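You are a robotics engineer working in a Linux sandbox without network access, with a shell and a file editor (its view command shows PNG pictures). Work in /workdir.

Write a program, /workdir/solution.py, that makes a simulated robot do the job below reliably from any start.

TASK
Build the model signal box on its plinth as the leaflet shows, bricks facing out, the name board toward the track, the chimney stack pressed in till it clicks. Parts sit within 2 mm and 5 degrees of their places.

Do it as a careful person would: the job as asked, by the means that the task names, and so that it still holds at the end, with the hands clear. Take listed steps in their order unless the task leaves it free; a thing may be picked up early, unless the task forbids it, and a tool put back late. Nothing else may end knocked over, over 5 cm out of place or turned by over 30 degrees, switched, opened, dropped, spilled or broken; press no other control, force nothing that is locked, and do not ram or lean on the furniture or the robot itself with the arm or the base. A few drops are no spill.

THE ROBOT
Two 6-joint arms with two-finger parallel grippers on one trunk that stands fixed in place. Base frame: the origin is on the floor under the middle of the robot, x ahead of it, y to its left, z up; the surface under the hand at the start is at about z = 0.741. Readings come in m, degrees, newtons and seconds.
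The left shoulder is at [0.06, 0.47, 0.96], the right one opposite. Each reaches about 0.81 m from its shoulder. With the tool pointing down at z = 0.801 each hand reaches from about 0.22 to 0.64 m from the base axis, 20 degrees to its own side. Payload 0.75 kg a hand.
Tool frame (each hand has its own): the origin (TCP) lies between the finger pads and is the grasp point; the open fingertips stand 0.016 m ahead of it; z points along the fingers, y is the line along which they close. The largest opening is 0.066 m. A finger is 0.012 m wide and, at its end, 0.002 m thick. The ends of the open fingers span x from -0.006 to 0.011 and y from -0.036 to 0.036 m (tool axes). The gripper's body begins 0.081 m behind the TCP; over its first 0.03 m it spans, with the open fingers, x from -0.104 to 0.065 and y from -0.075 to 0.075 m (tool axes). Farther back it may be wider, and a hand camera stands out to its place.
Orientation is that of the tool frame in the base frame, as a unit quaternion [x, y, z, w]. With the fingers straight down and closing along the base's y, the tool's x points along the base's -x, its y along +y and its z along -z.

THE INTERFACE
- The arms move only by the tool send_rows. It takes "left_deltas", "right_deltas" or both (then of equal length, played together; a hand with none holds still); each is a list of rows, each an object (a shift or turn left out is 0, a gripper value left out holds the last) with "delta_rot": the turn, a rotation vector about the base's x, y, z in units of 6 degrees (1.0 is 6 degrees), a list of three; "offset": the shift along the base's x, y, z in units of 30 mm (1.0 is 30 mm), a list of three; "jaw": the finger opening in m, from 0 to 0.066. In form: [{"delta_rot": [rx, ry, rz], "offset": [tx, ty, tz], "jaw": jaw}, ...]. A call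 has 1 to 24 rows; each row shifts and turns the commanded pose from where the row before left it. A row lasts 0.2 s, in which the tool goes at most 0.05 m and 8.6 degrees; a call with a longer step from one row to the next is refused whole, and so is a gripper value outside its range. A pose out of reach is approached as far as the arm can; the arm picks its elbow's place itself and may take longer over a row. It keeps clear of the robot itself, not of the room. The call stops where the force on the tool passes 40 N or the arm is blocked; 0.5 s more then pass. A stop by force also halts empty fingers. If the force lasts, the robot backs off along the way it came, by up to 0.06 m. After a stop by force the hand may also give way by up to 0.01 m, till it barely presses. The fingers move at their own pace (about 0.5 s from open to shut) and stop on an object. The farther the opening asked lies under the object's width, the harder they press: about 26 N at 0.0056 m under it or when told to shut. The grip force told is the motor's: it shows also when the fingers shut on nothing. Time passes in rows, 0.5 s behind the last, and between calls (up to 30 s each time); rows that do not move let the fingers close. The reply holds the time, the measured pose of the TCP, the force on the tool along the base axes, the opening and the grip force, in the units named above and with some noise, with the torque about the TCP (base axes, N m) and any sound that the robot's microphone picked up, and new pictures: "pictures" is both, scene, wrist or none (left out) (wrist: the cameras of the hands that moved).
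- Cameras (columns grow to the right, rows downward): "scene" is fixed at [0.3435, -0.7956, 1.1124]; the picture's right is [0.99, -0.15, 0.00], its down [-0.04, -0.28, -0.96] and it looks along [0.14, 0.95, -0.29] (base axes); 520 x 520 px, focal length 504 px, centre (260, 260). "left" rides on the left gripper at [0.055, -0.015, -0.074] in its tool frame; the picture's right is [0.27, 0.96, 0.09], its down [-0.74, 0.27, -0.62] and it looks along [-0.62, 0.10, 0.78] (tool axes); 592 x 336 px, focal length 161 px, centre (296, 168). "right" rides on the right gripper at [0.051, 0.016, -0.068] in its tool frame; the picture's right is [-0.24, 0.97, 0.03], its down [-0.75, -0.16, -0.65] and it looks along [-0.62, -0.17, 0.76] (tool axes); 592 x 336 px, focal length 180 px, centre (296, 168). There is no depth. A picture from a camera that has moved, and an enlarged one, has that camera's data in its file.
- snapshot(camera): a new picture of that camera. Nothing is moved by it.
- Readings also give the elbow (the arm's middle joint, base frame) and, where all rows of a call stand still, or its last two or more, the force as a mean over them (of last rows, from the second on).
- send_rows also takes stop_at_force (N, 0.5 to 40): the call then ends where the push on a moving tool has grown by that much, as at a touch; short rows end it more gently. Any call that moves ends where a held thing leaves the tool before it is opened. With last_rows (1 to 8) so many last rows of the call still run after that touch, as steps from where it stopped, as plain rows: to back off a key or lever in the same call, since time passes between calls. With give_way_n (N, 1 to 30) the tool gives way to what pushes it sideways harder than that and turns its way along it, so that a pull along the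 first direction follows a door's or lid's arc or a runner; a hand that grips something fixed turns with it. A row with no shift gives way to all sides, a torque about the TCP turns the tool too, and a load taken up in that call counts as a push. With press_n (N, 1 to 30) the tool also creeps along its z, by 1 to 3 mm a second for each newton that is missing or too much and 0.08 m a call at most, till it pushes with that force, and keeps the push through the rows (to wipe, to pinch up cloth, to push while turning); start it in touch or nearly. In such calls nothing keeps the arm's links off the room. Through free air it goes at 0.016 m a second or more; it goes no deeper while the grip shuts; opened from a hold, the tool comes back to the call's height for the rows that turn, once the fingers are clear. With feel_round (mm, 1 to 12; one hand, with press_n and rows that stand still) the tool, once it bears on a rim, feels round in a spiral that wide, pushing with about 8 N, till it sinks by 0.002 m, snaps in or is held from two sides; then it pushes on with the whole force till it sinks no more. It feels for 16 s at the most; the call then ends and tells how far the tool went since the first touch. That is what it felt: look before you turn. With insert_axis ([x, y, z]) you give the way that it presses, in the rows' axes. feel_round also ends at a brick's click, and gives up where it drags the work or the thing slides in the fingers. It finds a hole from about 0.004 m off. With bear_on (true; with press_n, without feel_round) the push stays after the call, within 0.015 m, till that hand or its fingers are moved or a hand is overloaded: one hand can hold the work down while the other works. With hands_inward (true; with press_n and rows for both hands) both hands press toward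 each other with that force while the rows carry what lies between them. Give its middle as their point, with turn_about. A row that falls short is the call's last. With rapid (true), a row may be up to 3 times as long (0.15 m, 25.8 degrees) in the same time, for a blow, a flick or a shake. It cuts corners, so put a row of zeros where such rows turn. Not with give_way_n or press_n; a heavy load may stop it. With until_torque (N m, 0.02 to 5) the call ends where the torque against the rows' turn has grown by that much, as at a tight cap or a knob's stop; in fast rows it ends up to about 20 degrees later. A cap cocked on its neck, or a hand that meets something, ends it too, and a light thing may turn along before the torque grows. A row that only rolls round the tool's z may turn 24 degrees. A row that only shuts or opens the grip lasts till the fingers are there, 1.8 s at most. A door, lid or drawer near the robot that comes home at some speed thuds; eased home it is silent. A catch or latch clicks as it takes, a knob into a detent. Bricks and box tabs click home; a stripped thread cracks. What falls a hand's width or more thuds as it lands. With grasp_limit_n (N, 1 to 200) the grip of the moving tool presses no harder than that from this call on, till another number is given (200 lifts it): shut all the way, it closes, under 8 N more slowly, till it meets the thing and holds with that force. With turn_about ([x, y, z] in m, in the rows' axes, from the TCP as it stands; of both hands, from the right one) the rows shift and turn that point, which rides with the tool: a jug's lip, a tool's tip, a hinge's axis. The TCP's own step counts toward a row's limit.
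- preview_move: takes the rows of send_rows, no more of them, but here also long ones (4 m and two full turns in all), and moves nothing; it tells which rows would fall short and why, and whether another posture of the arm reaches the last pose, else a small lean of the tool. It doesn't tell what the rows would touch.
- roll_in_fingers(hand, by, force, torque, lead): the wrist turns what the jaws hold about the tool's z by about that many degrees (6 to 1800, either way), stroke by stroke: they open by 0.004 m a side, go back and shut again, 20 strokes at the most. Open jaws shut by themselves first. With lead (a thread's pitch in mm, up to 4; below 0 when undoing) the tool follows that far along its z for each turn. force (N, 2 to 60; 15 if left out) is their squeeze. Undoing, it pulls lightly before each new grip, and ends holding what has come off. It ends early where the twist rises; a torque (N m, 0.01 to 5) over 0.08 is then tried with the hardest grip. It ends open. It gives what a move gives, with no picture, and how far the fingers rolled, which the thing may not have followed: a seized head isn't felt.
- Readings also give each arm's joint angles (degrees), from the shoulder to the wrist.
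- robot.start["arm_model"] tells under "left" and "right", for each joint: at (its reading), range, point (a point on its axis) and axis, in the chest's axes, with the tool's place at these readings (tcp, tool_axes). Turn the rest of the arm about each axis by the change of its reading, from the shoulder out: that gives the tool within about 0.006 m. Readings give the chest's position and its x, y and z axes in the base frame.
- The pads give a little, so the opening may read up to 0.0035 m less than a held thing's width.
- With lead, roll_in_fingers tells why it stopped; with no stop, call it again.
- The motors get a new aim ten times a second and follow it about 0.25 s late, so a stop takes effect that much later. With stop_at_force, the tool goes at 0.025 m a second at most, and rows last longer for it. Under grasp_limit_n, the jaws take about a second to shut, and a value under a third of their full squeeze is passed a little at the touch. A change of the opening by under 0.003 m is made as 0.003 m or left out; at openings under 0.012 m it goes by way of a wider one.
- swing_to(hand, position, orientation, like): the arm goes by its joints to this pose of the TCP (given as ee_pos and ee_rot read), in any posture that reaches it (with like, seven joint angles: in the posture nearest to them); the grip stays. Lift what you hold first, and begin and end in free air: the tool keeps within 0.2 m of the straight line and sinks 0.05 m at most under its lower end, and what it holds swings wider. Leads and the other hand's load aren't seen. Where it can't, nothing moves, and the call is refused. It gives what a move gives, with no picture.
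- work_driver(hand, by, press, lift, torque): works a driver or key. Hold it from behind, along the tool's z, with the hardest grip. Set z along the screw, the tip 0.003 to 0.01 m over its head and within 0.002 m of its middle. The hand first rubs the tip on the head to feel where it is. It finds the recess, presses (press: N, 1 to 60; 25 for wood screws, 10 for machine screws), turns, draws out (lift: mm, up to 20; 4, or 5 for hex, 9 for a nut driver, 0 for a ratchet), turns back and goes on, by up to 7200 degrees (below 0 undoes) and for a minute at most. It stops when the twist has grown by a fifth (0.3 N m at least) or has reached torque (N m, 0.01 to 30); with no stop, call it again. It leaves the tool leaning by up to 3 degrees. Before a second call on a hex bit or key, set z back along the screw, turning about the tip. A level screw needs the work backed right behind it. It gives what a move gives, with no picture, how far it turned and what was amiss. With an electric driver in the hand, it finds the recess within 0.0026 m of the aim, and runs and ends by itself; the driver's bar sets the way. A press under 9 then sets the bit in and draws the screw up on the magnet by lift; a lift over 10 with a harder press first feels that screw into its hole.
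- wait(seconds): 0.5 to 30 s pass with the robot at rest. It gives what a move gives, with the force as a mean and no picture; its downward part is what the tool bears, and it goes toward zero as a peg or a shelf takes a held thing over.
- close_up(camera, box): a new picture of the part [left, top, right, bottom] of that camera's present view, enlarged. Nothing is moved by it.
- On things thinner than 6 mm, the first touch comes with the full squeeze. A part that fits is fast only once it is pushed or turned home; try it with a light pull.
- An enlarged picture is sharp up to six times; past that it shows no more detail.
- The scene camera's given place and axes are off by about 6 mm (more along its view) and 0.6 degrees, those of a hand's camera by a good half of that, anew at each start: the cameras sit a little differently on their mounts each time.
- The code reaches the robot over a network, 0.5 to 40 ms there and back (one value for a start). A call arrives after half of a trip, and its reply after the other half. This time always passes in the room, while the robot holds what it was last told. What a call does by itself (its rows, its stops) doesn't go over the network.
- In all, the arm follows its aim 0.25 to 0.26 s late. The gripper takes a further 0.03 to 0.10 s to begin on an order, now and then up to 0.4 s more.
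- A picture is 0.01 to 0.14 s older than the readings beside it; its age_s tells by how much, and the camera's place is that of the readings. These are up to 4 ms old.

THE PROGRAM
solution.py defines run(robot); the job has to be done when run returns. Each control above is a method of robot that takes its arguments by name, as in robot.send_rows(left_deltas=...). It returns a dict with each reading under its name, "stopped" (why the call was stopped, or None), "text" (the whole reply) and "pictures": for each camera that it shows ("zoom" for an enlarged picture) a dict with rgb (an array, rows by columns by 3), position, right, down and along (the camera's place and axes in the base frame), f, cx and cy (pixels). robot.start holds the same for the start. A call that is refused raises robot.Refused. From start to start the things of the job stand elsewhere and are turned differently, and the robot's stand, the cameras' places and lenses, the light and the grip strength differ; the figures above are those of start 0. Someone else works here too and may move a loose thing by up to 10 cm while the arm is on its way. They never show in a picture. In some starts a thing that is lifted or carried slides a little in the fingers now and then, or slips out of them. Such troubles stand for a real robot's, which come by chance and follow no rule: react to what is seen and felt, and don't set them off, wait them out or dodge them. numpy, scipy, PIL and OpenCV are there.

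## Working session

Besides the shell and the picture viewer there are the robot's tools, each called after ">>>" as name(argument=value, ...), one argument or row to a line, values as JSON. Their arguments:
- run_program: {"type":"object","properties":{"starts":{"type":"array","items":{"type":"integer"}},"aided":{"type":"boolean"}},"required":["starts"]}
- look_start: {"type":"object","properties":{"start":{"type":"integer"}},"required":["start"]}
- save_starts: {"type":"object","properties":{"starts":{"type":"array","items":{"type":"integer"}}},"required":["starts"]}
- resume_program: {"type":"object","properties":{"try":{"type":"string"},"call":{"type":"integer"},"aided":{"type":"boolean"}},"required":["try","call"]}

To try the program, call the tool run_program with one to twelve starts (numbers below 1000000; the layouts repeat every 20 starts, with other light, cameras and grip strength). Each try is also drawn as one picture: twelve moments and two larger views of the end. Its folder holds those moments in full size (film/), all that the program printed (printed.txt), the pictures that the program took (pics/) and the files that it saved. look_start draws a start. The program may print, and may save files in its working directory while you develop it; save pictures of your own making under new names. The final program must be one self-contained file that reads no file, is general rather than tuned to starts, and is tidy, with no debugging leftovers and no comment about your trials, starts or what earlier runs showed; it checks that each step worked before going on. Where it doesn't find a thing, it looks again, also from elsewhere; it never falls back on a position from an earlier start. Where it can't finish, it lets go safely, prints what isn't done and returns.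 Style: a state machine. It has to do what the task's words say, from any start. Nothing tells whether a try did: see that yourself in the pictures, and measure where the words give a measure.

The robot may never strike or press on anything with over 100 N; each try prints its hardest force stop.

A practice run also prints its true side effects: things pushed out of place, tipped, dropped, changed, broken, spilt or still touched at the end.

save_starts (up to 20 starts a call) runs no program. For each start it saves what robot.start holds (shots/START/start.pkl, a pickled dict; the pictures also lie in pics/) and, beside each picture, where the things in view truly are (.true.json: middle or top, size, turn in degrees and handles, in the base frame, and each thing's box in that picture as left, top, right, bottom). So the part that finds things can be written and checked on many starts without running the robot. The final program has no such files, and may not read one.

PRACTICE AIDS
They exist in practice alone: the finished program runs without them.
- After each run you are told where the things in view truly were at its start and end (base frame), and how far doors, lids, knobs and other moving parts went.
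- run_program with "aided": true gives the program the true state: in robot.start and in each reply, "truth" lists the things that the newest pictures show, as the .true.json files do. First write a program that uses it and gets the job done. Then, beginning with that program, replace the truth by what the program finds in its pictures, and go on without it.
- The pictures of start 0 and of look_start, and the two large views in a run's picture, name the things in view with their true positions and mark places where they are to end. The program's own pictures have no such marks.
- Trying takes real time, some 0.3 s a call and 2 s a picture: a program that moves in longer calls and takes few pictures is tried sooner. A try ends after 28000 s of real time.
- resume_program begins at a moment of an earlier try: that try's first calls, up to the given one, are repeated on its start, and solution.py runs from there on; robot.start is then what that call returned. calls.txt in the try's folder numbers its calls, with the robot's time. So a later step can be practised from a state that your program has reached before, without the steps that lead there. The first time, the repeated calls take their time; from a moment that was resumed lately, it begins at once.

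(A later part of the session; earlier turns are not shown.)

```bash
cd /workdir; cat src/40_arm.py src/50_site.py
```

```text
# ---------------------------------------------------------------------------------------------
# The gripper, in the tool's axes, with the origin between the ends of the fingers
# ---------------------------------------------------------------------------------------------

WIDE_OPEN = 66.0


def finger_shape(side):
    def slab(outline, thickest):
        return Solid([(x, side * y, z) for x, z in outline
                      for y in (-0.102 * z, min(1.75 - 0.437 * z, thickest))], 'finger')

    ring = np.arange(16) * np.pi / 8
    return Shape([slab([(-4.95, 0), (4.95, 0), (15.55, -53), (-24.1, -53)], 25),
                  slab([(-24.1, -53), (15, -53), (15, -72), (-31, -72)], 24.5),
                  slab(zip(12.1 + 12.2 * np.cos(ring), -67.1 + 12.2 * np.sin(ring)), 24),
                  slab([(-23, -72), (17, -72), (17, -90), (-23, -90)], 27)], spacing=4)


FINGERS = {side: finger_shape(side) for side in (1, -1)}
CAMERA_OUTLINE = ((27, -100), (53, -82), (67, -96), (53, -110))
BRACKET_OUTLINE = ((-42, -155), (-42, -138), (-108, -110), (-126, -140), (-85, -160))
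HAND = Shape([box((-23, 22), 77, (-121, -90), 'finger'), box((-42, 18), 25, (-230, -112), 'finger'),
              Solid([(x, y, z) for x, z in CAMERA_OUTLINE for y in (-28, 28)], 'finger'),
              Solid([(x, y, z) for x, z in BRACKET_OUTLINE for y in (-22, 22)], 'finger')], spacing=9)
FINGER_POINTS = np.array([(x, y, z) for z in (0, -2, -5, -8, -12, -16, -21, -27, -34, -42, -53, -65, -78)
                          for x in np.linspace(-5 + 0.36 * z, 5 - (0.2 if z > -55 else 0.3) * z, 4)
                          for y in (-0.1 * z, min(1.75 - 0.44 * z, 26))])
HAND_POINTS = np.concatenate([HAND.points[:260], *HAND.lumps])


def finger_points(opening):
    """Points on both fingers; for an array of openings, one set for each."""
    one = FINGER_POINTS + np.multiply.outer(opening, Y / 2)[..., None, :]
    return np.concatenate([one, one * (1, -1, 1)], -2)


def fingers_at(tool, opening):
    return [Body(shape, tool @ shift(Y * side * opening / 2)) for side, shape in FINGERS.items()]


# ---------------------------------------------------------------------------------------------
# The arms
# ---------------------------------------------------------------------------------------------

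UPPER_ARM, FOREARM, WRIST_TO_TCP, CRANK = 305.85, 300.0, 199.7, np.radians(11.23)
TCP_TO_TIPS = shift((3.5, 0, 16))
TOOL_AXES = np.array([[0, 0, 1], [0, 1, 0], [-1, 0, 0.0]])
DOWN = pose(np.diag([-1.0, 1, -1]))
JOINT_LOW, JOINT_HIGH = np.radians([[-120, -60, 30, -110, 12, -170], [120, 66, 165, 110, 120, 170]])
SAG = np.radians([0, 0.17, 0.08, 0.8, 0.2, 0])             # of each joint, for a newton metre of load
PLAY = np.radians([0.15, 0.85, 0.3, 0.2, 0.15, 0.2])       # by how much friction holds a joint back
SMALLEST_STEP = np.radians([0.03, 0.04, 0.06, 0.08, 0.08, 0.15])


class Trouble(Exception):
    """A step did not come out as it should have."""


class Blocked(Trouble):
    """An arm was stopped on its way."""


def spin(axis, angles):
    """Rotation matrices about a coordinate axis."""
    R = np.zeros(np.shape(angles) + (3, 3))
    a, b = (axis + 1) % 3, (axis + 2) % 3
    R[..., axis, axis] = 1
    R[..., a, a] = R[..., b, b] = np.cos(angles)
    R[..., b, a], R[..., a, b] = np.sin(angles), -np.sin(angles)
    return R


def camera_pose(picture):
    axes = np.array([picture['right'], picture['down'], picture['along']]).T
    return pose(Rotation.from_matrix(axes).as_matrix(), np.array(picture['position']) * 1000)


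class Arm:
    """One arm. `errors` tells how its readings are off: for each joint an offset, a sag under the
    arm's weight and two terms that go round with it; last, a shift and turn of the fingers.
    `bias` is what pictures add to that for the place where the hand now is."""

    ERROR_SPREADS = np.array([[0.05] * 6, [0, 0.005, 0.005, 0.015, 0.015, 0], [0.004] * 6, [0.004] * 6,
                              [0.7, 0.5, 1.2, 0.004, 0.004, 0.004]])

    def __init__(self, robot, name):
        self.robot, self.name = robot, name
        self.side = 1 if name == 'left' else -1
        self.shoulder = np.array([60.0, 470 * self.side, 960])
        self.errors, self.bias = np.zeros_like(self.ERROR_SPREADS), STILL
        self.clicks = 0
        self._take(robot.start)
        self.command = self.forward(self.q - SAG * self.loads(self.q))
        picture = robot.start['pictures'][name]
        self.mount = inv(self.reading @ TCP_TO_TIPS) @ camera_pose(picture)
        self.f, self.size = picture['f'], np.array(picture['rgb'].shape[1::-1])
        self.gaze = unit((0, -0.28 * self.size[1], self.f))
        self.home = np.radians([-10 * self.side, -28, 95, 0, 80, 0])

    # Kinematics; all of it takes arrays of postures or poses as well.

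    def _links(self, q):
        waist = spin(2, q[..., 0])
        elbow = self.shoulder + (waist @ spin(1, q[..., 1] + CRANK))[..., 2] * UPPER_ARM
        forearm = waist @ spin(1, q[..., 1] + q[..., 2] - np.pi / 2) @ spin(0, q[..., 3])
        hand = forearm @ spin(1, q[..., 4]) @ spin(0, q[..., 5]) @ TOOL_AXES
        return waist, elbow, forearm, elbow + forearm[..., 0] * FOREARM, hand

    def forward(self, q):
        *_, wrist, hand = self._links(q)
        T = np.zeros(q.shape[:-1] + (4, 4))
        T[..., :3, :3], T[..., :3, 3], T[..., 3, 3] = hand, wrist + hand[..., 2] * WRIST_TO_TCP, 1
        return T

    def inverse(self, T):
        x, y, z = np.moveaxis(T[..., :3, 3] - T[..., :3, 2] * WRIST_TO_TCP - self.shoulder, -1, 0)
        far = np.clip(np.sqrt(x * x + y * y + z * z), 10, UPPER_ARM + FOREARM - 4)
        waist = np.arctan2(y, x)
        upper = np.arctan2(np.hypot(x, y), z) - np.arccos((UPPER_ARM ** 2 + far ** 2 - FOREARM ** 2) / (2 * UPPER_ARM * far))
        bend = np.arccos((far ** 2 - UPPER_ARM ** 2 - FOREARM ** 2) / (2 * UPPER_ARM * FOREARM))
        M = spin(1, np.pi / 2 - upper - bend) @ spin(2, -waist) @ T[..., :3, :3] @ TOOL_AXES.T
        return np.stack([waist, upper - CRANK, bend + CRANK, np.arctan2(M[..., 1, 0], -M[..., 2, 0]),
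                         np.arccos(np.clip(M[..., 0, 0], -1, 1)), np.arctan2(M[..., 0, 1], M[..., 0, 2])], -1)

    def loads(self, q):
        """Roughly the torques that the arm's weight puts on its joints, in newton metres."""
        waist, elbow, forearm, wrist, hand = self._links(q)
        weights = ((self.shoulder / 3 + elbow / 1.5, 7.8), (0.35 * elbow + 0.65 * wrist, 6.9),
                   (wrist + 95 * hand[..., 2], 7.4))
        hinges = ((self.shoulder, waist[..., 1], 0), (elbow, waist[..., 1], 1), (wrist, forearm[..., 0], 2),
                  (wrist, forearm[..., 1], 2))
        torques = np.zeros(q.shape)
        for joint, (point, axis, first) in enumerate(hinges, 1):
            lever = sum((centre - point) * newtons for centre, newtons in weights[first:]) / 1000
            torques[..., joint] = lever[..., 0] * axis[..., 1] - lever[..., 1] * axis[..., 0]
        return torques

    def _misreading(self, q):
        offset, sag, sine, cosine, _ = self.errors
        return offset + sag * self.loads(q) + sine * np.sin(q) + cosine * np.cos(q)

    def tool_at(self, q):
        return self.bias @ self.forward(q + self._misreading(q)) @ TCP_TO_TIPS @ untwist(self.errors[-1])

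    def camera_at(self, q):
        return self.tool_at(q) @ self.mount

    def posture(self, tool):
        """The joint readings at which the fingers truly are at this pose."""
        true = self.inverse(inv(self.bias) @ tool @ inv(TCP_TO_TIPS @ untwist(self.errors[-1])))
        return true - self._misreading(true - self._misreading(true))

    def leeway(self, tool):
        """By how many degrees the joints stay inside their working ranges at this pose."""
        q = self.posture(tool)
        return np.degrees(np.minimum(q - JOINT_LOW, JOINT_HIGH - q).min(-1))

    @property
    def tool(self):
        return self.tool_at(self.q)

    def beads(self, q):
        """The centres and radii of balls that cover the arm."""
        _, elbow, _, wrist, _ = self._links(q)
        links = np.r_[np.linspace(self.shoulder, elbow, 8), np.linspace(elbow, wrist, 8)]
        hand = apply(self.tool_at(q), np.r_[HAND_POINTS[::3], finger_points(self.opening)[::5]])
        return np.r_[links, hand], np.repeat([55, 12], [len(links), len(hand)])

    def clearance(self, other, postures):
        """How near the arm comes to the other one in these postures."""
        theirs, their_radii = other.beads(other.q)
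        return min((cdist(own, theirs) - radii[:, None] - their_radii).min() for own, radii in map(self.beads, postures))

    def sight_pose(self, target, orientation, distance):
        """The pose with that orientation from which the camera sees the target clear of the fingers."""
        tool = orientation.copy()
        tool[..., :3, 3] = target - tool[..., :3, :3] @ apply(self.mount, distance * self.gaze)
        return tool

    # Motion

    def _take(self, reply):
        self.reply = reply
        self.clicks += any(word in str(reply.get('heard')) for word in ('snap', 'click'))
        self.reading = pose(Rotation.from_quat(reply[self.name + '_ee_rot']).as_matrix(),
                            np.array(reply[self.name + '_ee_pos']) * 1000)
        self.q = self.inverse(self.reading)
        self.opening = reply[self.name + '_grip_width'] * 1000
        self.lift = reply[self.name + '_ft_force'][2]

    def _send(self, rows, **options):
        self._take(self.robot.send_rows(**{self.name + '_deltas': rows}, **options))
        if self.reply['stopped']:
            self.command = self.reading
            raise Blocked(f"the {self.name} arm stopped: {self.reply['stopped']}")

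    @property
    def aim(self):
        """The posture that the motors are told to take."""
        return self.inverse(self.command)

    def drive(self, postures):
        """Gives the motors these postures as their aims, one for each row."""
        for first in range(0, len(postures), 24):
            rows = []
            for T in self.forward(np.array(postures[first:first + 24])):
                rows.append({'offset': ((T[:3, 3] - self.command[:3, 3]) / 30).tolist(),
                             'delta_rot': (np.degrees(rotvec(T[:3, :3] @ self.command[:3, :3].T)) / 6).tolist()})
                self.command = T
            self._send(rows)

    def ramp(self, start, end, pace=30.0):
        """Postures from one to another, with the tool going about `pace` from each to the next."""
        fine = self.forward(np.linspace(start, end, 21))
        rows = max(max(apart(a, b) / pace, angle(a, b) / (pace / 4)) for a, b in zip(fine, fine[1:])) * 20
        return list(np.linspace(start, end, int(rows) + 2)[1:])

    def follow(self, tools, pace=30.0, rest=1, learn=0.0):
        """Moves through these poses and rests at the last. The aims lead the joints by their sag and
        friction; in free air, a share of the error that is left is learnt for the next move."""
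        q, aims = self.q, [self.aim]
        for goal in map(self.posture, tools):
            lead = PLAY * np.clip((goal - q) / SMALLEST_STEP, -1, 1)
            first, last = (posture + lead - SAG * self.loads(posture) for posture in (q, goal))
            aims += self.ramp(aims[-1], first) + self.ramp(first, last, pace)
            q = goal
        self.drive(aims[1:] + aims[-1:] * rest)
        self.command = self.forward(aims[-1] - learn * np.clip(q - self.q, -0.03, 0.03))

    def bear_down(self, hardest):
        """Pushes straight down on what the fingers touch, harder in steps up to that many newtons or till
        it clicks, and eases off again. Each joint's aim gets ahead by as much as the joint gives way."""
        start, levers = self.aim, (self.tool[2, 3] - self.tool_at(self.q + 1e-3 * np.eye(6))[:, 2, 3])
        clicks = self.clicks
        for newtons in range(4, hardest + 1, 4):
            if self.clicks == clicks:
                self.drive([start + SAG * levers * min(n, newtons) for n in range(newtons - 3, newtons + 3)])
                trace('press', newtons, self.tool[:3, 3], np.array(self.reply[self.name + '_ft_force']), self.clicks)
        self.drive(self.ramp(self.aim, start, 3))

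    def grip(self, opening, force=200):
        self._send([{'jaw': float(np.clip(opening, 0, WIDE_OPEN)) / 1000}], grasp_limit_n=force)


# ---------------------------------------------------------------------------------------------
# What is known of the work place
# ---------------------------------------------------------------------------------------------

class Relief:
    """A map of how high things stand, with a margin round each."""

    CELL, HALF = 1.0, 800

    def __init__(self, site, bodies):
        self.back = inv(site.T)
        x, y = np.meshgrid(*[np.arange(-self.HALF, self.HALF, dtype=np.float32)] * 2, sparse=True)
        low, high = site.board.shape.low, site.board.shape.high
        behind = np.clip((y - high[1] - 55) * 1.7, 0, 300)
        beside = np.clip((abs(x) - high[0] - 70) * 1.5, 0, 70)
        self.heights = np.maximum(behind, beside).astype(np.float32) + np.float32(low[2])
        for body in bodies:
            for corners in body.shape.lumps:
                self._stamp(apply(self.back @ body.T, corners))
        self._widened = {}

    def _stamp(self, corners):
        low = np.clip(np.floor(corners.min(0)[:2]).astype(int), -self.HALF, self.HALF - 1)
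        high = np.clip(np.ceil(corners.max(0)[:2]).astype(int), -self.HALF, self.HALF - 1) + 1
        x, y = np.meshgrid(np.arange(low[0], high[0]), np.arange(low[1], high[1]))
        planes = ConvexHull(corners).equations
        level = -(x[..., None] * planes[:, 0] + y[..., None] * planes[:, 1] + planes[:, 3] - 0.4)
        roofs = planes[:, 2] > -1e-3
        top = (level[..., roofs] / np.maximum(planes[roofs, 2], 1e-3)).min(-1)
        bottom = (level[..., ~roofs] / planes[~roofs, 2]).max(-1)
        cells = y + self.HALF, x + self.HALF
        self.heights[cells] = np.maximum(self.heights[cells], np.where(top > bottom, top, -np.inf))

    def headroom(self, points, margin):
        """How far each point is above the highest thing within the margin round it."""
        if margin not in self._widened:
            disc = cv2.getStructuringElement(cv2.MORPH_ELLIPSE, (2 * margin + 1,) * 2)
            self._widened[margin] = cv2.dilate(self.heights, disc)
        local = apply(self.back, points)
        cells = np.clip(local[..., :2].round().astype(int) + self.HALF, 0, 2 * self.HALF - 1)
        return local[..., 2] - self._widened[margin][cells[..., 1], cells[..., 0]]


class Site:
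    """The board's pose, the kit's scale, the plinth, and the parts that have been found."""

    def __init__(self):
        self.parts = {}
        self.built = []
        self.place(shift((400, 0, 750)) @ turn(Z, -90), 0.96)

    def place(self, T, scale):
        self.T, self.scale = T, scale
        self.shapes = {name: full_size(name).scaled(scale) for name in (*GROUNDS, *PARTS)}
        self.table, self.board, self.racks, self.plinth = (Body(self.shapes[name], T) for name in GROUNDS)

    @property
    def building(self):
        return [self.plinth, *(self.parts[name] for name in self.built)]

    @property
    def storeys(self):
        """The seated parts that have seats for others."""
        return [name for name in self.built if any(part.parent == name for part in PARTS.values())]

    def stack(self, name):
        """A seated part and all that it carries."""
        return [self.parts[name], *(body for child in self.built if PARTS[child].parent == name
                                    for body in self.stack(child))]

    @property
    def ground_floor(self):
        """The corners of a box round the piers, the lower ones first."""
        corners = [(BOX_X + x, BOX_Y + y, z) for z in (0, 66) for x in (-60, 60) for y in (-32, 32)]
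        return apply(self.plinth.T, np.multiply(corners, self.scale))

    def seat(self, name):
        """Where a part belongs, going by where the part that holds it is."""
        part = PARTS[name]
        parent = self.parts[part.parent].T if part.parent in self.built else (
            self.seat(part.parent) if part.parent in PARTS else self.plinth.T)
        return parent @ pose(part.seat[:3, :3], part.seat[:3, 3] * self.scale)

    def bodies(self, but=None):
        return [self.board, self.plinth, *(body for name, body in self.parts.items() if name != but)]

    def relief(self, but=None):
        return Relief(self, self.bodies(but))


class Cameras:
    """Takes enlarged pictures, and finds from the plinth exactly where they were taken."""

    def __init__(self, robot, site, arms):
        self.robot, self.site, self.arms = robot, site, arms
        self.lenses = {name: (p['f'], np.array([p['cx'], p['cy']]), np.array(p['rgb'].shape[1::-1]))
                       for name, p in robot.start['pictures'].items()}
        self.scene_pose = camera_pose(robot.start['pictures']['scene'])

    def pose_of(self, name):
        return self.scene_pose if name == 'scene' else self.arms[name].camera_at(self.arms[name].q)

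    def window(self, name, centre, zoom, T=None):
        """A view of the part of the camera's picture round that pixel."""
        size = self.lenses[name][2]
        half = size / 2 / np.clip(zoom, 1, 6)
        centre = np.clip(centre, half, size - half)
        box_ = np.r_[centre - half, centre + half].round().astype(int).tolist()
        picture = self.robot.close_up(camera=name, box=box_)['pictures']['zoom']
        T = self.pose_of(name) if T is None else T
        blockers = []
        for arm in self.arms.values():
            if arm.name == name:
                blockers += fingers_at(T @ inv(arm.mount), arm.opening)
            else:
                blockers += [Body(HAND, arm.tool), *fingers_at(arm.tool, arm.opening)]
        centre = np.array([picture['cx'], picture['cy']]) - 0.5
        view = View(name, np.asarray(picture['rgb']), picture['f'], centre, T, blockers)
        self.prepare(view)
        return view

    def prepare(self, view):
        view.mask([])
        view.balance([self.site.table, self.site.board, self.site.plinth])

    def whole(self, name):
        return self.window(name, self.lenses[name][1], 1)

    def close_on(self, name, points, T=None):
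        """A view that just holds these points."""
        f, centre, size = self.lenses[name]
        q = apply(inv(self.pose_of(name) if T is None else T), points)
        pixels = np.clip(q[:, :2] / np.maximum(q[:, 2:], 1) * f + centre, 0, size)
        low, high = pixels.min(0), pixels.max(0)
        return self.window(name, (low + high) / 2, (size / (high - low + 10)).min(), T)

    def home_in(self, view, reach, twist_reach, depths=(0,)):
        """Roughly corrects a view whose picture of the plinth may be that far off and turned."""
        site = self.site
        middle, step = site.plinth.middle, max(reach / 20, 3)
        ray = unit(middle - view.eye)
        starts = [shift(ray * depth) @ about(middle, turn(ray, degrees))
                  for degrees in range(-twist_reach, twist_reach + 1, 2) for depth in depths]
        found = scan([view], [site.board, site.plinth], starts, grid(facing(middle, ray), reach, step), 1.5 * step)
        view.move(inv(found[0][1]))
        self.prepare(view)

    def register(self, views, spread, reaches=(4, 3, 2)):
        """Corrects views taken from one place by the edges of the plinth and the board."""
        bodies = [self.site.plinth, self.site.board]
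        fit = best_fit(nudges(self.site.T, 8), views, bodies, [], [Freedom(bodies, views[0].T, np.repeat(spread, 3))],
                       reaches)
        for view in views:
            view.move(inv(fit.motion))
        return fit


class Calibration:
    """Estimates the plinth's pose, the kit's scale and the arms' errors from sightings of the plinth."""

    UNMODELLED = np.diag(np.r_[[0.3] * 3, [0.002] * 3] ** 2)

    def __init__(self, site, arms):
        self.site, self.arms = site, list(arms)
        self.start, self.start_scale = site.T, site.scale
        self.spreads = np.concatenate([[20, 20, 10, 0.03, 0.04], *[Arm.ERROR_SPREADS.ravel()] * len(self.arms)])
        self.x = np.zeros(len(self.spreads))
        self.sightings = {arm: [] for arm in self.arms}

    def add(self, arm, camera, information):
        seen = inv(self.site.T) @ camera
        seen[:3, 3] /= self.site.scale
        whiten = inv(np.linalg.cholesky(4 * inv(information) + self.UNMODELLED))
        self.sightings[arm].append((arm.q, seen, whiten))
        for _ in range(2):
            misfit = self._misfit(self.x)
            slopes = np.array([self._misfit(self.x + d) - misfit for d in np.eye(len(self.x)) * 1e-3]).T * 1e3
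            weights = np.ones(len(misfit))
            for _ in range(6):
                normal = slopes.T * weights @ slopes + np.eye(len(self.x))
                change = -np.linalg.solve(normal, slopes.T @ (weights * misfit) + self.x)
                left = np.square(misfit + slopes @ change).reshape(-1, 6).mean(1)
                weights = np.repeat(1 / (1 + left / 4), 6)
            self.x += change
        self.site.place(*self._unpack(self.x))

    def _unpack(self, x):
        values = x * self.spreads
        for arm, errors in zip(self.arms, values[5:].reshape(len(self.arms), -1, 6)):
            arm.errors = errors
        return self.start @ pose(rot(Z * values[3]), values[:3]), self.start_scale + values[4]

    def _misfit(self, x):
        T, scale = self._unpack(x)
        misfits = []
        for arm, sightings in self.sightings.items():
            if sightings:
                q, seen, whiten = (np.array(c) for c in zip(*sightings))
                seen[:, :3, 3] *= scale
                off = inv(arm.camera_at(q)) @ T @ seen
                misfits += list(np.einsum('nij,nj->ni', whiten, np.c_[off[:, :3, 3], rotvec(off[:, :3, :3])]))
        return np.concatenate(misfits)
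```

```bash
cd /workdir; cat src/60_plan.py src/70_rig.py
```

```text
# ---------------------------------------------------------------------------------------------
# Planning how to move a part
# ---------------------------------------------------------------------------------------------

@functools.cache
def resting_turns(name):
    """The orientations in which a part rests on a level top, the upright one first."""
    shape = full_size(name)
    planes, centre = ConvexHull(shape.corners).equations, shape.points.mean(0)
    turns = [STILL]
    for side in PARTS[name].rests:
        near = planes[planes[:, :3] @ unit(side) > 0.85]
        under = near[np.argmax((near[:, :3] @ centre + near[:, 3]) / (near[:, :3] @ unit(side)))]
        turns.append(pose(Rotation.align_vectors(-Z, under[:3] + 1e-6 * Y)[0].as_matrix()))
    return turns


def entry_pose(part, scale, corner, height=0.0):
    """A part's pose, in its seat's axes, with one corner of its foot dipped to that height above
    the seat's rim, a little inside the seat's own corner."""
    sides, slopes = np.array([*corner, 0]), np.radians(part.tilt) * corner
    tilt = rot([-slopes[1], slopes[0], 0])
    tilt = rot(Z * (np.radians(part.skew * corner[0] * corner[1]) - np.arctan2(tilt[1, 0], tilt[0, 0]))) @ tilt
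    offset = Z * (part.depth * scale + height) + X * part.slant * max(height - 4, 0) - sides * (*part.inset, 0)
    return shift(offset) @ about(sides * (*part.foot, 0) * scale, tilt)


@dataclasses.dataclass
class Plan:
    """One carry of a part: to its seat or else to a stopover, from where that can be done."""

    cost: float
    arm: Arm
    width: float
    pick: np.ndarray     # the tool's pose as it takes the part
    opening: float       # of the fingers as they come down round the part
    stopover: np.ndarray = None


@dataclasses.dataclass
class Way:
    """How a part goes into its seat."""

    fold: np.ndarray     # which of its like turns it takes there
    corner: tuple        # the corner that goes in first
    shortfall: float     # how far above its seat it is let go


class Planner:
    """Finds the arm and the grasp with which a part can be both picked up and put down."""

    GAPS = ((12, 0.0), (7, 0.4), (4, 1.5))   # room beside each open finger, and what it costs
    CANTS = (0, 6, -6, 12, -12, 18, -18, 26, -26)
    RELEASE = 5.0                            # by how much the fingers open to let go

    def __init__(self, site, arms, name):
        self.site, self.arms, self.name, self.part = site, list(arms), name, PARTS[name]
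        self.shape = site.shapes[name]
        self.relief = site.relief(but=name)
        self.grasps, self.widths, self.costs = (np.array(c) for c in zip(*self._grasps()))

    def seatings(self):
        """For each arm, what it costs to seat the part with each grasp."""
        return {arm: self.costs + np.min([costs for costs, *_ in self._seating(arm, self.grasps, self.widths)], 0)
                for arm in self.arms}

    def _grasps(self):
        scale = self.site.scale
        for kind, (axis, width, places) in enumerate(self.part.grips):
            inner = finger_points(width * scale + 2.4)
            for (rank, place), bite, sign, degrees in itertools.product(
                    enumerate(places), (6, 4, 2), (1, -1), np.arange(0, 360, 7.5)):
                along = rot(axis * np.radians(degrees)) @ (X if axis[2] else -Z)
                grasp = pose(np.array([np.cross(sign * axis, along), sign * axis, along]).T,
                             np.multiply(place, scale) + bite * along)
                tips = np.abs(grasp[:3, 3] - self.shape.middle) - (self.shape.high - self.shape.low) / 2
                if tips[axis == 0].max() < -1.5 and self.shape.distance(apply(grasp, inner)).min() > 0:
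                    yield grasp, width * scale, 0.1 * rank + 0.15 * (6 - bite) + 1.5 * (kind and self.part.folds == 1)

    @staticmethod
    def strain(arm, tools, slack=0):
        """What it costs the arm to work at these poses; infinite where it can't."""
        lean = np.degrees(np.arccos(np.clip(-tools[..., 2, 2], -1, 1)))
        cost = np.full(lean.shape, np.inf)
        near = lean < 78 + 6 * slack
        leeway = np.minimum(arm.leeway(tools[near]), arm.leeway(shift(Z * 50) @ tools[near]) + 4) + 6 * slack
        cost[near] = np.where(leeway > 0, (lean[near] / 40) ** 2 + 3 * np.exp(-leeway.clip(0) / 10), np.inf)
        return cost

    def crowding(self, tools, openings, slack=0):
        """What it costs to come down to these poses; infinite where the gripper would hit something."""
        hand, fingers = apply(tools, HAND_POINTS), apply(tools, finger_points(openings))
        cost = np.zeros(len(tools))
        for points, margin, height, price in ((hand, 8 - 4 * slack, 6 - 3 * slack, np.inf), (hand, 16, 20, 1),
                                              (fingers, 1 - slack, -2 * slack, np.inf), (fingers, 3, 0, 1.5),
                                              (fingers, 8, 0, 0.5)):
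            cost[self.relief.headroom(points, margin).min(-1) < height] += price
        return cost

    def touch(self, point):
        """The best arm and pose for putting the shut fingers on a point."""
        tools = shift(point) @ OUTLOOKS
        crowding = self.crowding(tools, np.zeros(len(tools))) + 2 * np.abs(tools[:, 2, 0])
        costs = np.array([self.strain(arm, tools) + crowding for arm in self.arms])
        arm, k = np.unravel_index(costs.argmin(), costs.shape)
        return self.arms[arm], tools[k]

    def _canted(self, T, k, cant, openings):
        """The grasps with the tool leaning sideways, raised clear of the ground, and whether both
        fingers then still meet the part."""
        tools = T @ self.grasps[k] @ turn(X, cant)
        if not cant:
            return tools, np.ones(len(k), bool)
        tips = apply(tools, finger_points(openings)[:, np.tile(FINGER_POINTS[:, 2] == 0, 2)])
        tools[:, 2, 3] += np.clip(0.3 - self.relief.headroom(tips, 1).min(1), 0, 12)
        meets = np.ones(len(k), bool)
        for side in (1, -1):
            pads = [(x, -side * inward, -2.5) for x in (-4, 0, 4) for inward in (1, 3, 6)]
            pads = apply(inv(T) @ tools, pads + np.multiply.outer(self.widths[k], side * Y / 2)[:, None])
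            meets &= (self.shape.distance(pads.reshape(-1, 3)).reshape(-1, 9) < 0).any(1)
        return tools, meets

    def picking(self, arm, T, before, cants=(0,)):
        """Adds to the costs of the grasps that of taking or leaving the part at a pose. Also gives,
        for each grasp, the tool's pose there and the opening of the fingers."""
        level = T @ self.grasps
        costs, tools, openings = np.full(len(level), np.inf), level.copy(), np.zeros(len(level))
        usable = np.flatnonzero(np.isfinite(before) & (np.abs(level[:, 2, 1]) < 0.6))
        for cant in cants:
            base = (before[usable] + self.strain(arm, level[usable] @ turn(X, cant))
                    + 3 * np.abs(level[usable, 2, 1]) + abs(cant) / 5)
            k, base = usable[base < costs[usable]], base[base < costs[usable]]
            for gap, price in self.GAPS if len(k) else ():
                opening = np.minimum(self.widths[k] + 2 * gap, WIDE_OPEN)
                canted, meets = self._canted(T, k, cant, opening)
                total = base + price + self.crowding(canted, opening)
                wins = meets & (total < costs[k])
                costs[k[wins]], tools[k[wins]], openings[k[wins]] = total[wins], canted[wins], opening[wins]
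        return costs, tools, openings

    def _seating(self, arm, grasps, widths, slack=0):
        """For each fold and first corner, the costs and shortfalls of going in with these grasps."""
        seat, part = self.site.seat(self.name), self.part
        shortfalls = np.linspace(0, part.early, 4)
        for fold in (turn(Z, 360 * k / part.folds) for k in range(part.folds)):
            home = seat @ fold @ grasps
            strain = self.strain(arm, home, slack)
            k = np.flatnonzero(np.isfinite(strain))
            ends = np.zeros((len(shortfalls), len(grasps)))
            for end, short in zip(ends, shortfalls):
                end[k] = self.crowding(shift(Z * short) @ home[k], widths[k] + self.RELEASE, slack) + short / part.early
            for corner in part.corners:
                tools = seat @ entry_pose(part, self.site.scale, corner) @ fold @ grasps[k]
                costs = strain / 2 + ends.min(0)
                costs[k] += (self.strain(arm, tools, slack) + self.crowding(tools, widths[k], slack)) / 2
                yield costs, fold, corner, shortfalls[ends.argmin(0)]

    def ways(self, arm, grasp, width):
        """The ways in which the part can be seated from the grasp that it is in, the best first."""
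        for slack in (0, 1):
            found = sorted(self._seating(arm, grasp[None], np.array([width]), slack), key=lambda way: way[0][0])
            if np.isfinite(found[0][0][0]):
                return [Way(fold, corner, shortfalls[0]) for costs, fold, corner, shortfalls in found
                        if costs[0] < found[0][0][0] + 1 and fold is found[0][1]]
        return []

    def direct(self, T, cants=(0,)):
        plans = []
        for arm, seating in self.seatings.items():
            costs, tools, openings = self.picking(arm, T, seating, cants)
            i = costs.argmin()
            if np.isfinite(costs[i]):
                plans.append(Plan(costs[i], arm, self.widths[i], tools[i], openings[i]))
        return min(plans, key=lambda plan: plan.cost, default=None)

    def _free_poses(self):
        """Poses in which the part could be left on the bare board."""
        board, poses = self.site.board.shape, []
        spots = [apply(self.site.T, (x, y, 0)) for x in np.arange(board.low[0] + 30, board.high[0] - 20, 40)
                 for y in np.arange(board.low[1] + 22, board.high[1] - 15, 32)]
        for rest, yaw in itertools.product(resting_turns(self.name), range(0, 360, 30)):
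            T = turn(Z, yaw) @ rest @ shift(-self.shape.middle)
            T = shift(-Z * apply(T, self.shape.corners)[:, 2].min()) @ T
            shadow = apply(T, np.r_[self.shape.corners, self.shape.points[:40]]) * (1, 1, 0)
            for spot in spots:
                if self.relief.headroom(spot + shadow, 16).min() > -1 and self.relief.headroom(spot + shadow, 1).max() < 1:
                    poses.append(shift(spot) @ T)
        return np.array(poses)

    def relay(self, T):
        """The best carry to a place from which the part can be seated with another grasp."""
        poses = self._free_poses()
        picks = {arm: self.picking(arm, T, self.costs, self.CANTS) for arm in self.arms}

        def hope(arm, costs):
            k = np.flatnonzero(np.isfinite(costs))
            k = k[np.argsort(costs[k])]
            k = k[np.unique(self.grasps[k, :3, :3].round(3) + 0.0, axis=0, return_index=True)[1]]
            tools = poses[:, None] @ self.grasps[k]
            strain = np.where(np.abs(tools[..., 2, 1]) < 0.6, self.strain(arm, tools), np.inf)
            return (strain + costs[k]).min(1, initial=np.inf)

        hopes = (np.min([hope(arm, picks[arm][0]) for arm in self.arms], 0)
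                 + np.min([hope(arm, self.seatings[arm]) for arm in self.arms], 0))
        best = None
        for k in np.argsort(hopes)[:300]:
            if hopes[k] >= (best.cost - 0.3 if best else np.inf):
                break
            if onward := self.direct(poses[k]):
                for arm, (before, tools, openings) in picks.items():
                    costs = self.picking(arm, poses[k], before)[0] + onward.cost
                    i = costs.argmin()
                    if costs[i] < (best.cost if best else np.inf):
                        best = Plan(costs[i], arm, self.widths[i], tools[i], openings[i], poses[k])
        return best

    def plan(self, T):
        direct = self.direct(T)
        if direct and direct.cost < 6:
            return direct
        relay = self.relay(T)
        return relay if relay and (not direct or relay.cost + 3 < direct.cost) else direct


# ---------------------------------------------------------------------------------------------
# Moving about and looking
# ---------------------------------------------------------------------------------------------

OUTLOOKS = np.array([turn(X, sideways) @ turn(Y, forward) @ turn(Z, roll) @ DOWN for roll in range(0, 360, 20)
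                     for sideways in range(-45, 46, 15) for forward in range(-75, 46, 15)])


@dataclasses.dataclass
class Load:
    """A part in the fingers."""

    arm: Arm
    name: str
    shape: Shape
    width: float
    grip: np.ndarray    # its pose in the tool's axes

    @property
    def body(self):
        return Body(self.shape, self.arm.tool @ self.grip)

    @property
    def held(self):
        return self.arm.opening > min(self.width / 2, 5)

    def tool_for(self, T):
        return T @ inv(self.grip)


class Rig:
    """Both arms and the cameras."""

    LOOSE_HEIGHT = 62    # no loose part stands higher than this
    NEAREST = 110        # the hands stay this far ahead of the robot's middle

    def __init__(self, robot, site):
        self.site = site
        self.arms = {name: Arm(robot, name) for name in ('left', 'right')}
        self.cameras = Cameras(robot, site, self.arms)
        self.calibration = None
        self.load = None
        self.watcher = None

    def bulk(self, arm):
        """Points on the gripper and on what it holds, in the tool's axes."""
        points = [HAND_POINTS, finger_points(arm.opening)]
        if self.load and self.load.arm is arm:
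            points.append(apply(self.load.grip, np.r_[self.load.shape.corners, self.load.shape.points[:60]]))
        return np.concatenate(points)

    def other(self, arm):
        return self.arms['left' if arm.name == 'right' else 'right']

    def travel(self, arm, tool):
        """Goes from one pose in free air to another, with the other arm out of the way."""
        if self.watcher:
            self.park(self.watcher)
            self.watcher = None
        self.park(self.other(arm))
        self._cross(arm, tool)

    def park(self, arm):
        if np.abs(arm.q - arm.home).max() > 0.15:
            self._cross(arm, arm.tool_at(arm.home))

    def _cross(self, arm, end):
        """Goes up, across and down."""
        arm.bias = STILL
        start, points, relief = arm.tool, self.bulk(arm), self.site.relief()
        near = apart(start, end) < 80 and angle(start, end) < 25
        lows = [apply(T, points)[:, 2].min() - self.site.T[2, 3] for T in (start, end)]
        for height in np.arange(min(lows) if near else self.LOOSE_HEIGHT + 30, 400, 20):
            up, down = (between(T, shift(Z * max(height - low, 0)) @ T, int(max(height - low, 0) / 40) + 1)
                        for T, low in zip((start, end), lows))
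            swept = apply(arm.tool_at(np.linspace(arm.posture(up[-1]), arm.posture(down[-1]), 40)), points)
            if near and relief.headroom(swept, 8).min() > 10:
                break
            if relief.headroom(swept, 25).min() > 25 and swept[..., 2].min() > self.site.T[2, 3] + self.LOOSE_HEIGHT + 20:
                break
        arm.follow([*up, up[-1], down[-1], *down[::-1], end])

    def room_at(self, arm, tool, relief):
        return arm.leeway(tool) > 1 and relief.headroom(apply(tool, self.bulk(arm)), 16).min() > 20

    def _vantages(self, arms, target, direction, distance):
        """Arms and poses from which the target can be seen from about that direction, the best first."""
        relief, options = self.site.relief(), []
        for arm, farther in itertools.product(arms, (0, 50, 110)):
            tools = arm.sight_pose(target, OUTLOOKS, distance + farther)
            tools = tools[arm.leeway(tools) > 4]
            off = np.arccos(np.clip(unit((tools @ arm.mount)[:, :3, 3] - target) @ unit(direction), -1, 1))
            costs = off + 0.08 * np.linalg.norm(arm.posture(tools) - arm.q, axis=1) + farther / 500
            options += zip(costs, itertools.repeat(arm), tools)
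        for _, arm, tool in sorted(options, key=lambda option: option[0]):
            bulk = apply(tool, self.bulk(arm))
            if bulk[:, 2].min() > self.site.T[2, 3] + self.LOOSE_HEIGHT + 20 and bulk[:, 0].min() > self.NEAREST \
                    and self.room_at(arm, tool, relief):
                yield arm, tool

    def look_at(self, points, direction, distance):
        """A view of these points from one of the hands."""
        for arm, tool in self._vantages(self.arms.values(), points.mean(0), direction, distance):
            self.travel(arm, tool)
            return self.cameras.close_on(arm.name, points)
        raise Trouble('no hand can get a look there')

    def post_watcher(self, worker, points):
        """Has the idle hand look at the points that the other is about to come down to, from across the
        scene camera's line of sight."""
        across = unit(np.cross(Z, self.cameras.scene_pose[:3, 3] - points[0]))
        direction = unit(-across * np.sign(across[0]) - self.site.T[:3, 1]) + 0.5 * Z
        hand = [Body(HAND, shift(-Z * lower) @ worker.tool) for lower in (15, 40)]
        for arm, tool in self._vantages([self.other(worker)], points.mean(0), direction, 260):
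            if max(body.hides(points, (tool @ arm.mount)[:3, 3]).mean() for body in hand) < 0.3 \
                    and arm.clearance(worker, np.linspace(arm.q, arm.posture(tool), 10)) > 55:
                self.watcher = arm
                trace('watcher', np.degrees(arm.posture(tool)), apply(inv(self.site.T), (tool @ arm.mount)[:3, 3]))
                return self._cross(arm, tool)

    # Calibration

    def calibrate(self):
        for arm in sorted(self.arms.values(), key=lambda arm: -arm.tool[2, 3]):
            self.park(arm)
        self._spot_plinth()
        self.calibration = Calibration(self.site, self.arms.values())
        for arm in self.arms.values():
            self._fit_fingers(arm)
            for orientation, distance in self._stations(arm, 12):
                self.travel(arm, arm.sight_pose(self.site.plinth.middle, orientation, distance))
                self.sight_plinth(arm)
            if len(self.calibration.sightings[arm]) < 6:
                raise Trouble(f'the {arm.name} camera does not find the plinth')
            self.park(arm)
        self._register_scene()

    def _spot_plinth(self):
        site = self.site
        view = self.cameras.whole('scene')
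        for reach, step, yaws, heights in ((240, 12, range(-30, 31, 4), (0,)), (24, 4, range(-4, 5), (-16, 0, 16))):
            found = scan([view], [site.board, site.plinth], grid(site.T, 0, 1, yaws, heights), grid(site.T, reach, step), step)
            site.place(found[0][1] @ site.T, site.scale)
            self.cameras.prepare(view)
        bodies = [site.board, site.plinth]
        T = Fit([view], bodies, [], [Freedom(bodies, site.T, (20, 20, 20, 1, 1, 3))], (6, 4, 3, 2)).motion @ site.T
        site.place(shift(T[:3, 3]) @ turn(Z, np.degrees(np.arctan2(T[1, 0], T[0, 0]))), site.scale)

    def _fit_fingers(self, arm):
        """Finds how the hand's camera truly sits against the fingers."""
        best, mount = 0, arm.mount
        tips = list(itertools.product((-12, 10), (-40, 40), (-16, 8)))
        for opening, place in ((48, (0, 230, 170)), (42, (-130, 330, 190)), (52, (-80, 150, 200))):
            self.travel(arm, shift(self.site.T[:3, 3] + np.multiply(place, (1, arm.side, 1))) @ DOWN)
            arm.grip(opening)
            view = self.cameras.close_on(arm.name, apply(arm.tool, tips))
            fingers, view.blockers = fingers_at(arm.tool, arm.opening), []
            view.mask([])
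            found = scan([view], fingers, grid(view.T, 0, 1, lifts=range(-10, 11, 2)), grid(view.T, 12, 1), 1.5)
            fit = best_fit([motion for _, motion in found], [view], fingers, [],
                           [Freedom(fingers, view.T, np.repeat((6, 0.3), 3))], (8, 6, 4, 3, 2, 2))
            show('fingers', [view], [finger.moved(fit.motion) for finger in fingers])
            trace('fingers', fit.share, tw(inv(arm.mount) @ inv(fit.motion @ arm.tool) @ view.T))
            if fit.share > best:
                best, mount = fit.share, inv(fit.motion @ arm.tool) @ view.T
            if best > 0.8:
                break
        arm.mount = mount
        arm.grip(WIDE_OPEN)

    def _stations(self, arm, count):
        """Orientations and distances, all different, from which the arm can look at the plinth."""
        dice, relief, stations = np.random.default_rng(0), self.site.relief(), []
        while len(stations) < count:
            heading, lean, roll, distance = dice.uniform((0, 0, 0, 190), (360, 55, 360, 300))
            orientation = turn(Z, heading) @ turn(X, lean) @ turn(Z, roll) @ DOWN
            tool = arm.sight_pose(self.site.plinth.middle, orientation, distance)
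            if arm.leeway(tool) > 10 and relief.headroom(apply(tool, self.bulk(arm)), 25).min() > 60 \
                    and tool[2, 3] > self.site.T[2, 3] + self.LOOSE_HEIGHT + 60:
                stations.append((arm.posture(tool)[5], orientation, distance))
        return [station[1:] for station in sorted(stations, key=lambda station: station[0])]

    def sight_plinth(self, arm):
        site, cameras = self.site, self.cameras
        known = len(self.calibration.sightings[arm])
        wide = cameras.whole(arm.name)
        if known < 4:
            cameras.home_in(wide, *((30, 4) if known else (60, 8, (-20, 0, 20))))
        cameras.register([wide], (10, 2))
        close = cameras.close_on(arm.name, apply(site.T, site.plinth.shape.corners), wide.T)
        fit = cameras.register([wide, close], (10, 2), (5, 4, 3, 2))
        trace('sight', fit.share, tw(inv(arm.camera_at(arm.q)) @ wide.T))
        if fit.share > 0.76:
            self.calibration.add(arm, wide.T, fit.information)

    def _register_scene(self):
        site, cameras = self.site, self.cameras
        wide = cameras.whole('scene')
        cameras.home_in(wide, 40, 2, (-25, 0, 25))
        cameras.register([wide], (20, 2), (6, 4, 3, 2))
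        close = cameras.close_on('scene', apply(site.T, site.plinth.shape.corners), wide.T)
        fit = cameras.register([wide, close], (20, 2))
        trace('scene', fit.share, tw(inv(cameras.scene_pose) @ wide.T))
        cameras.scene_pose = wide.T
```

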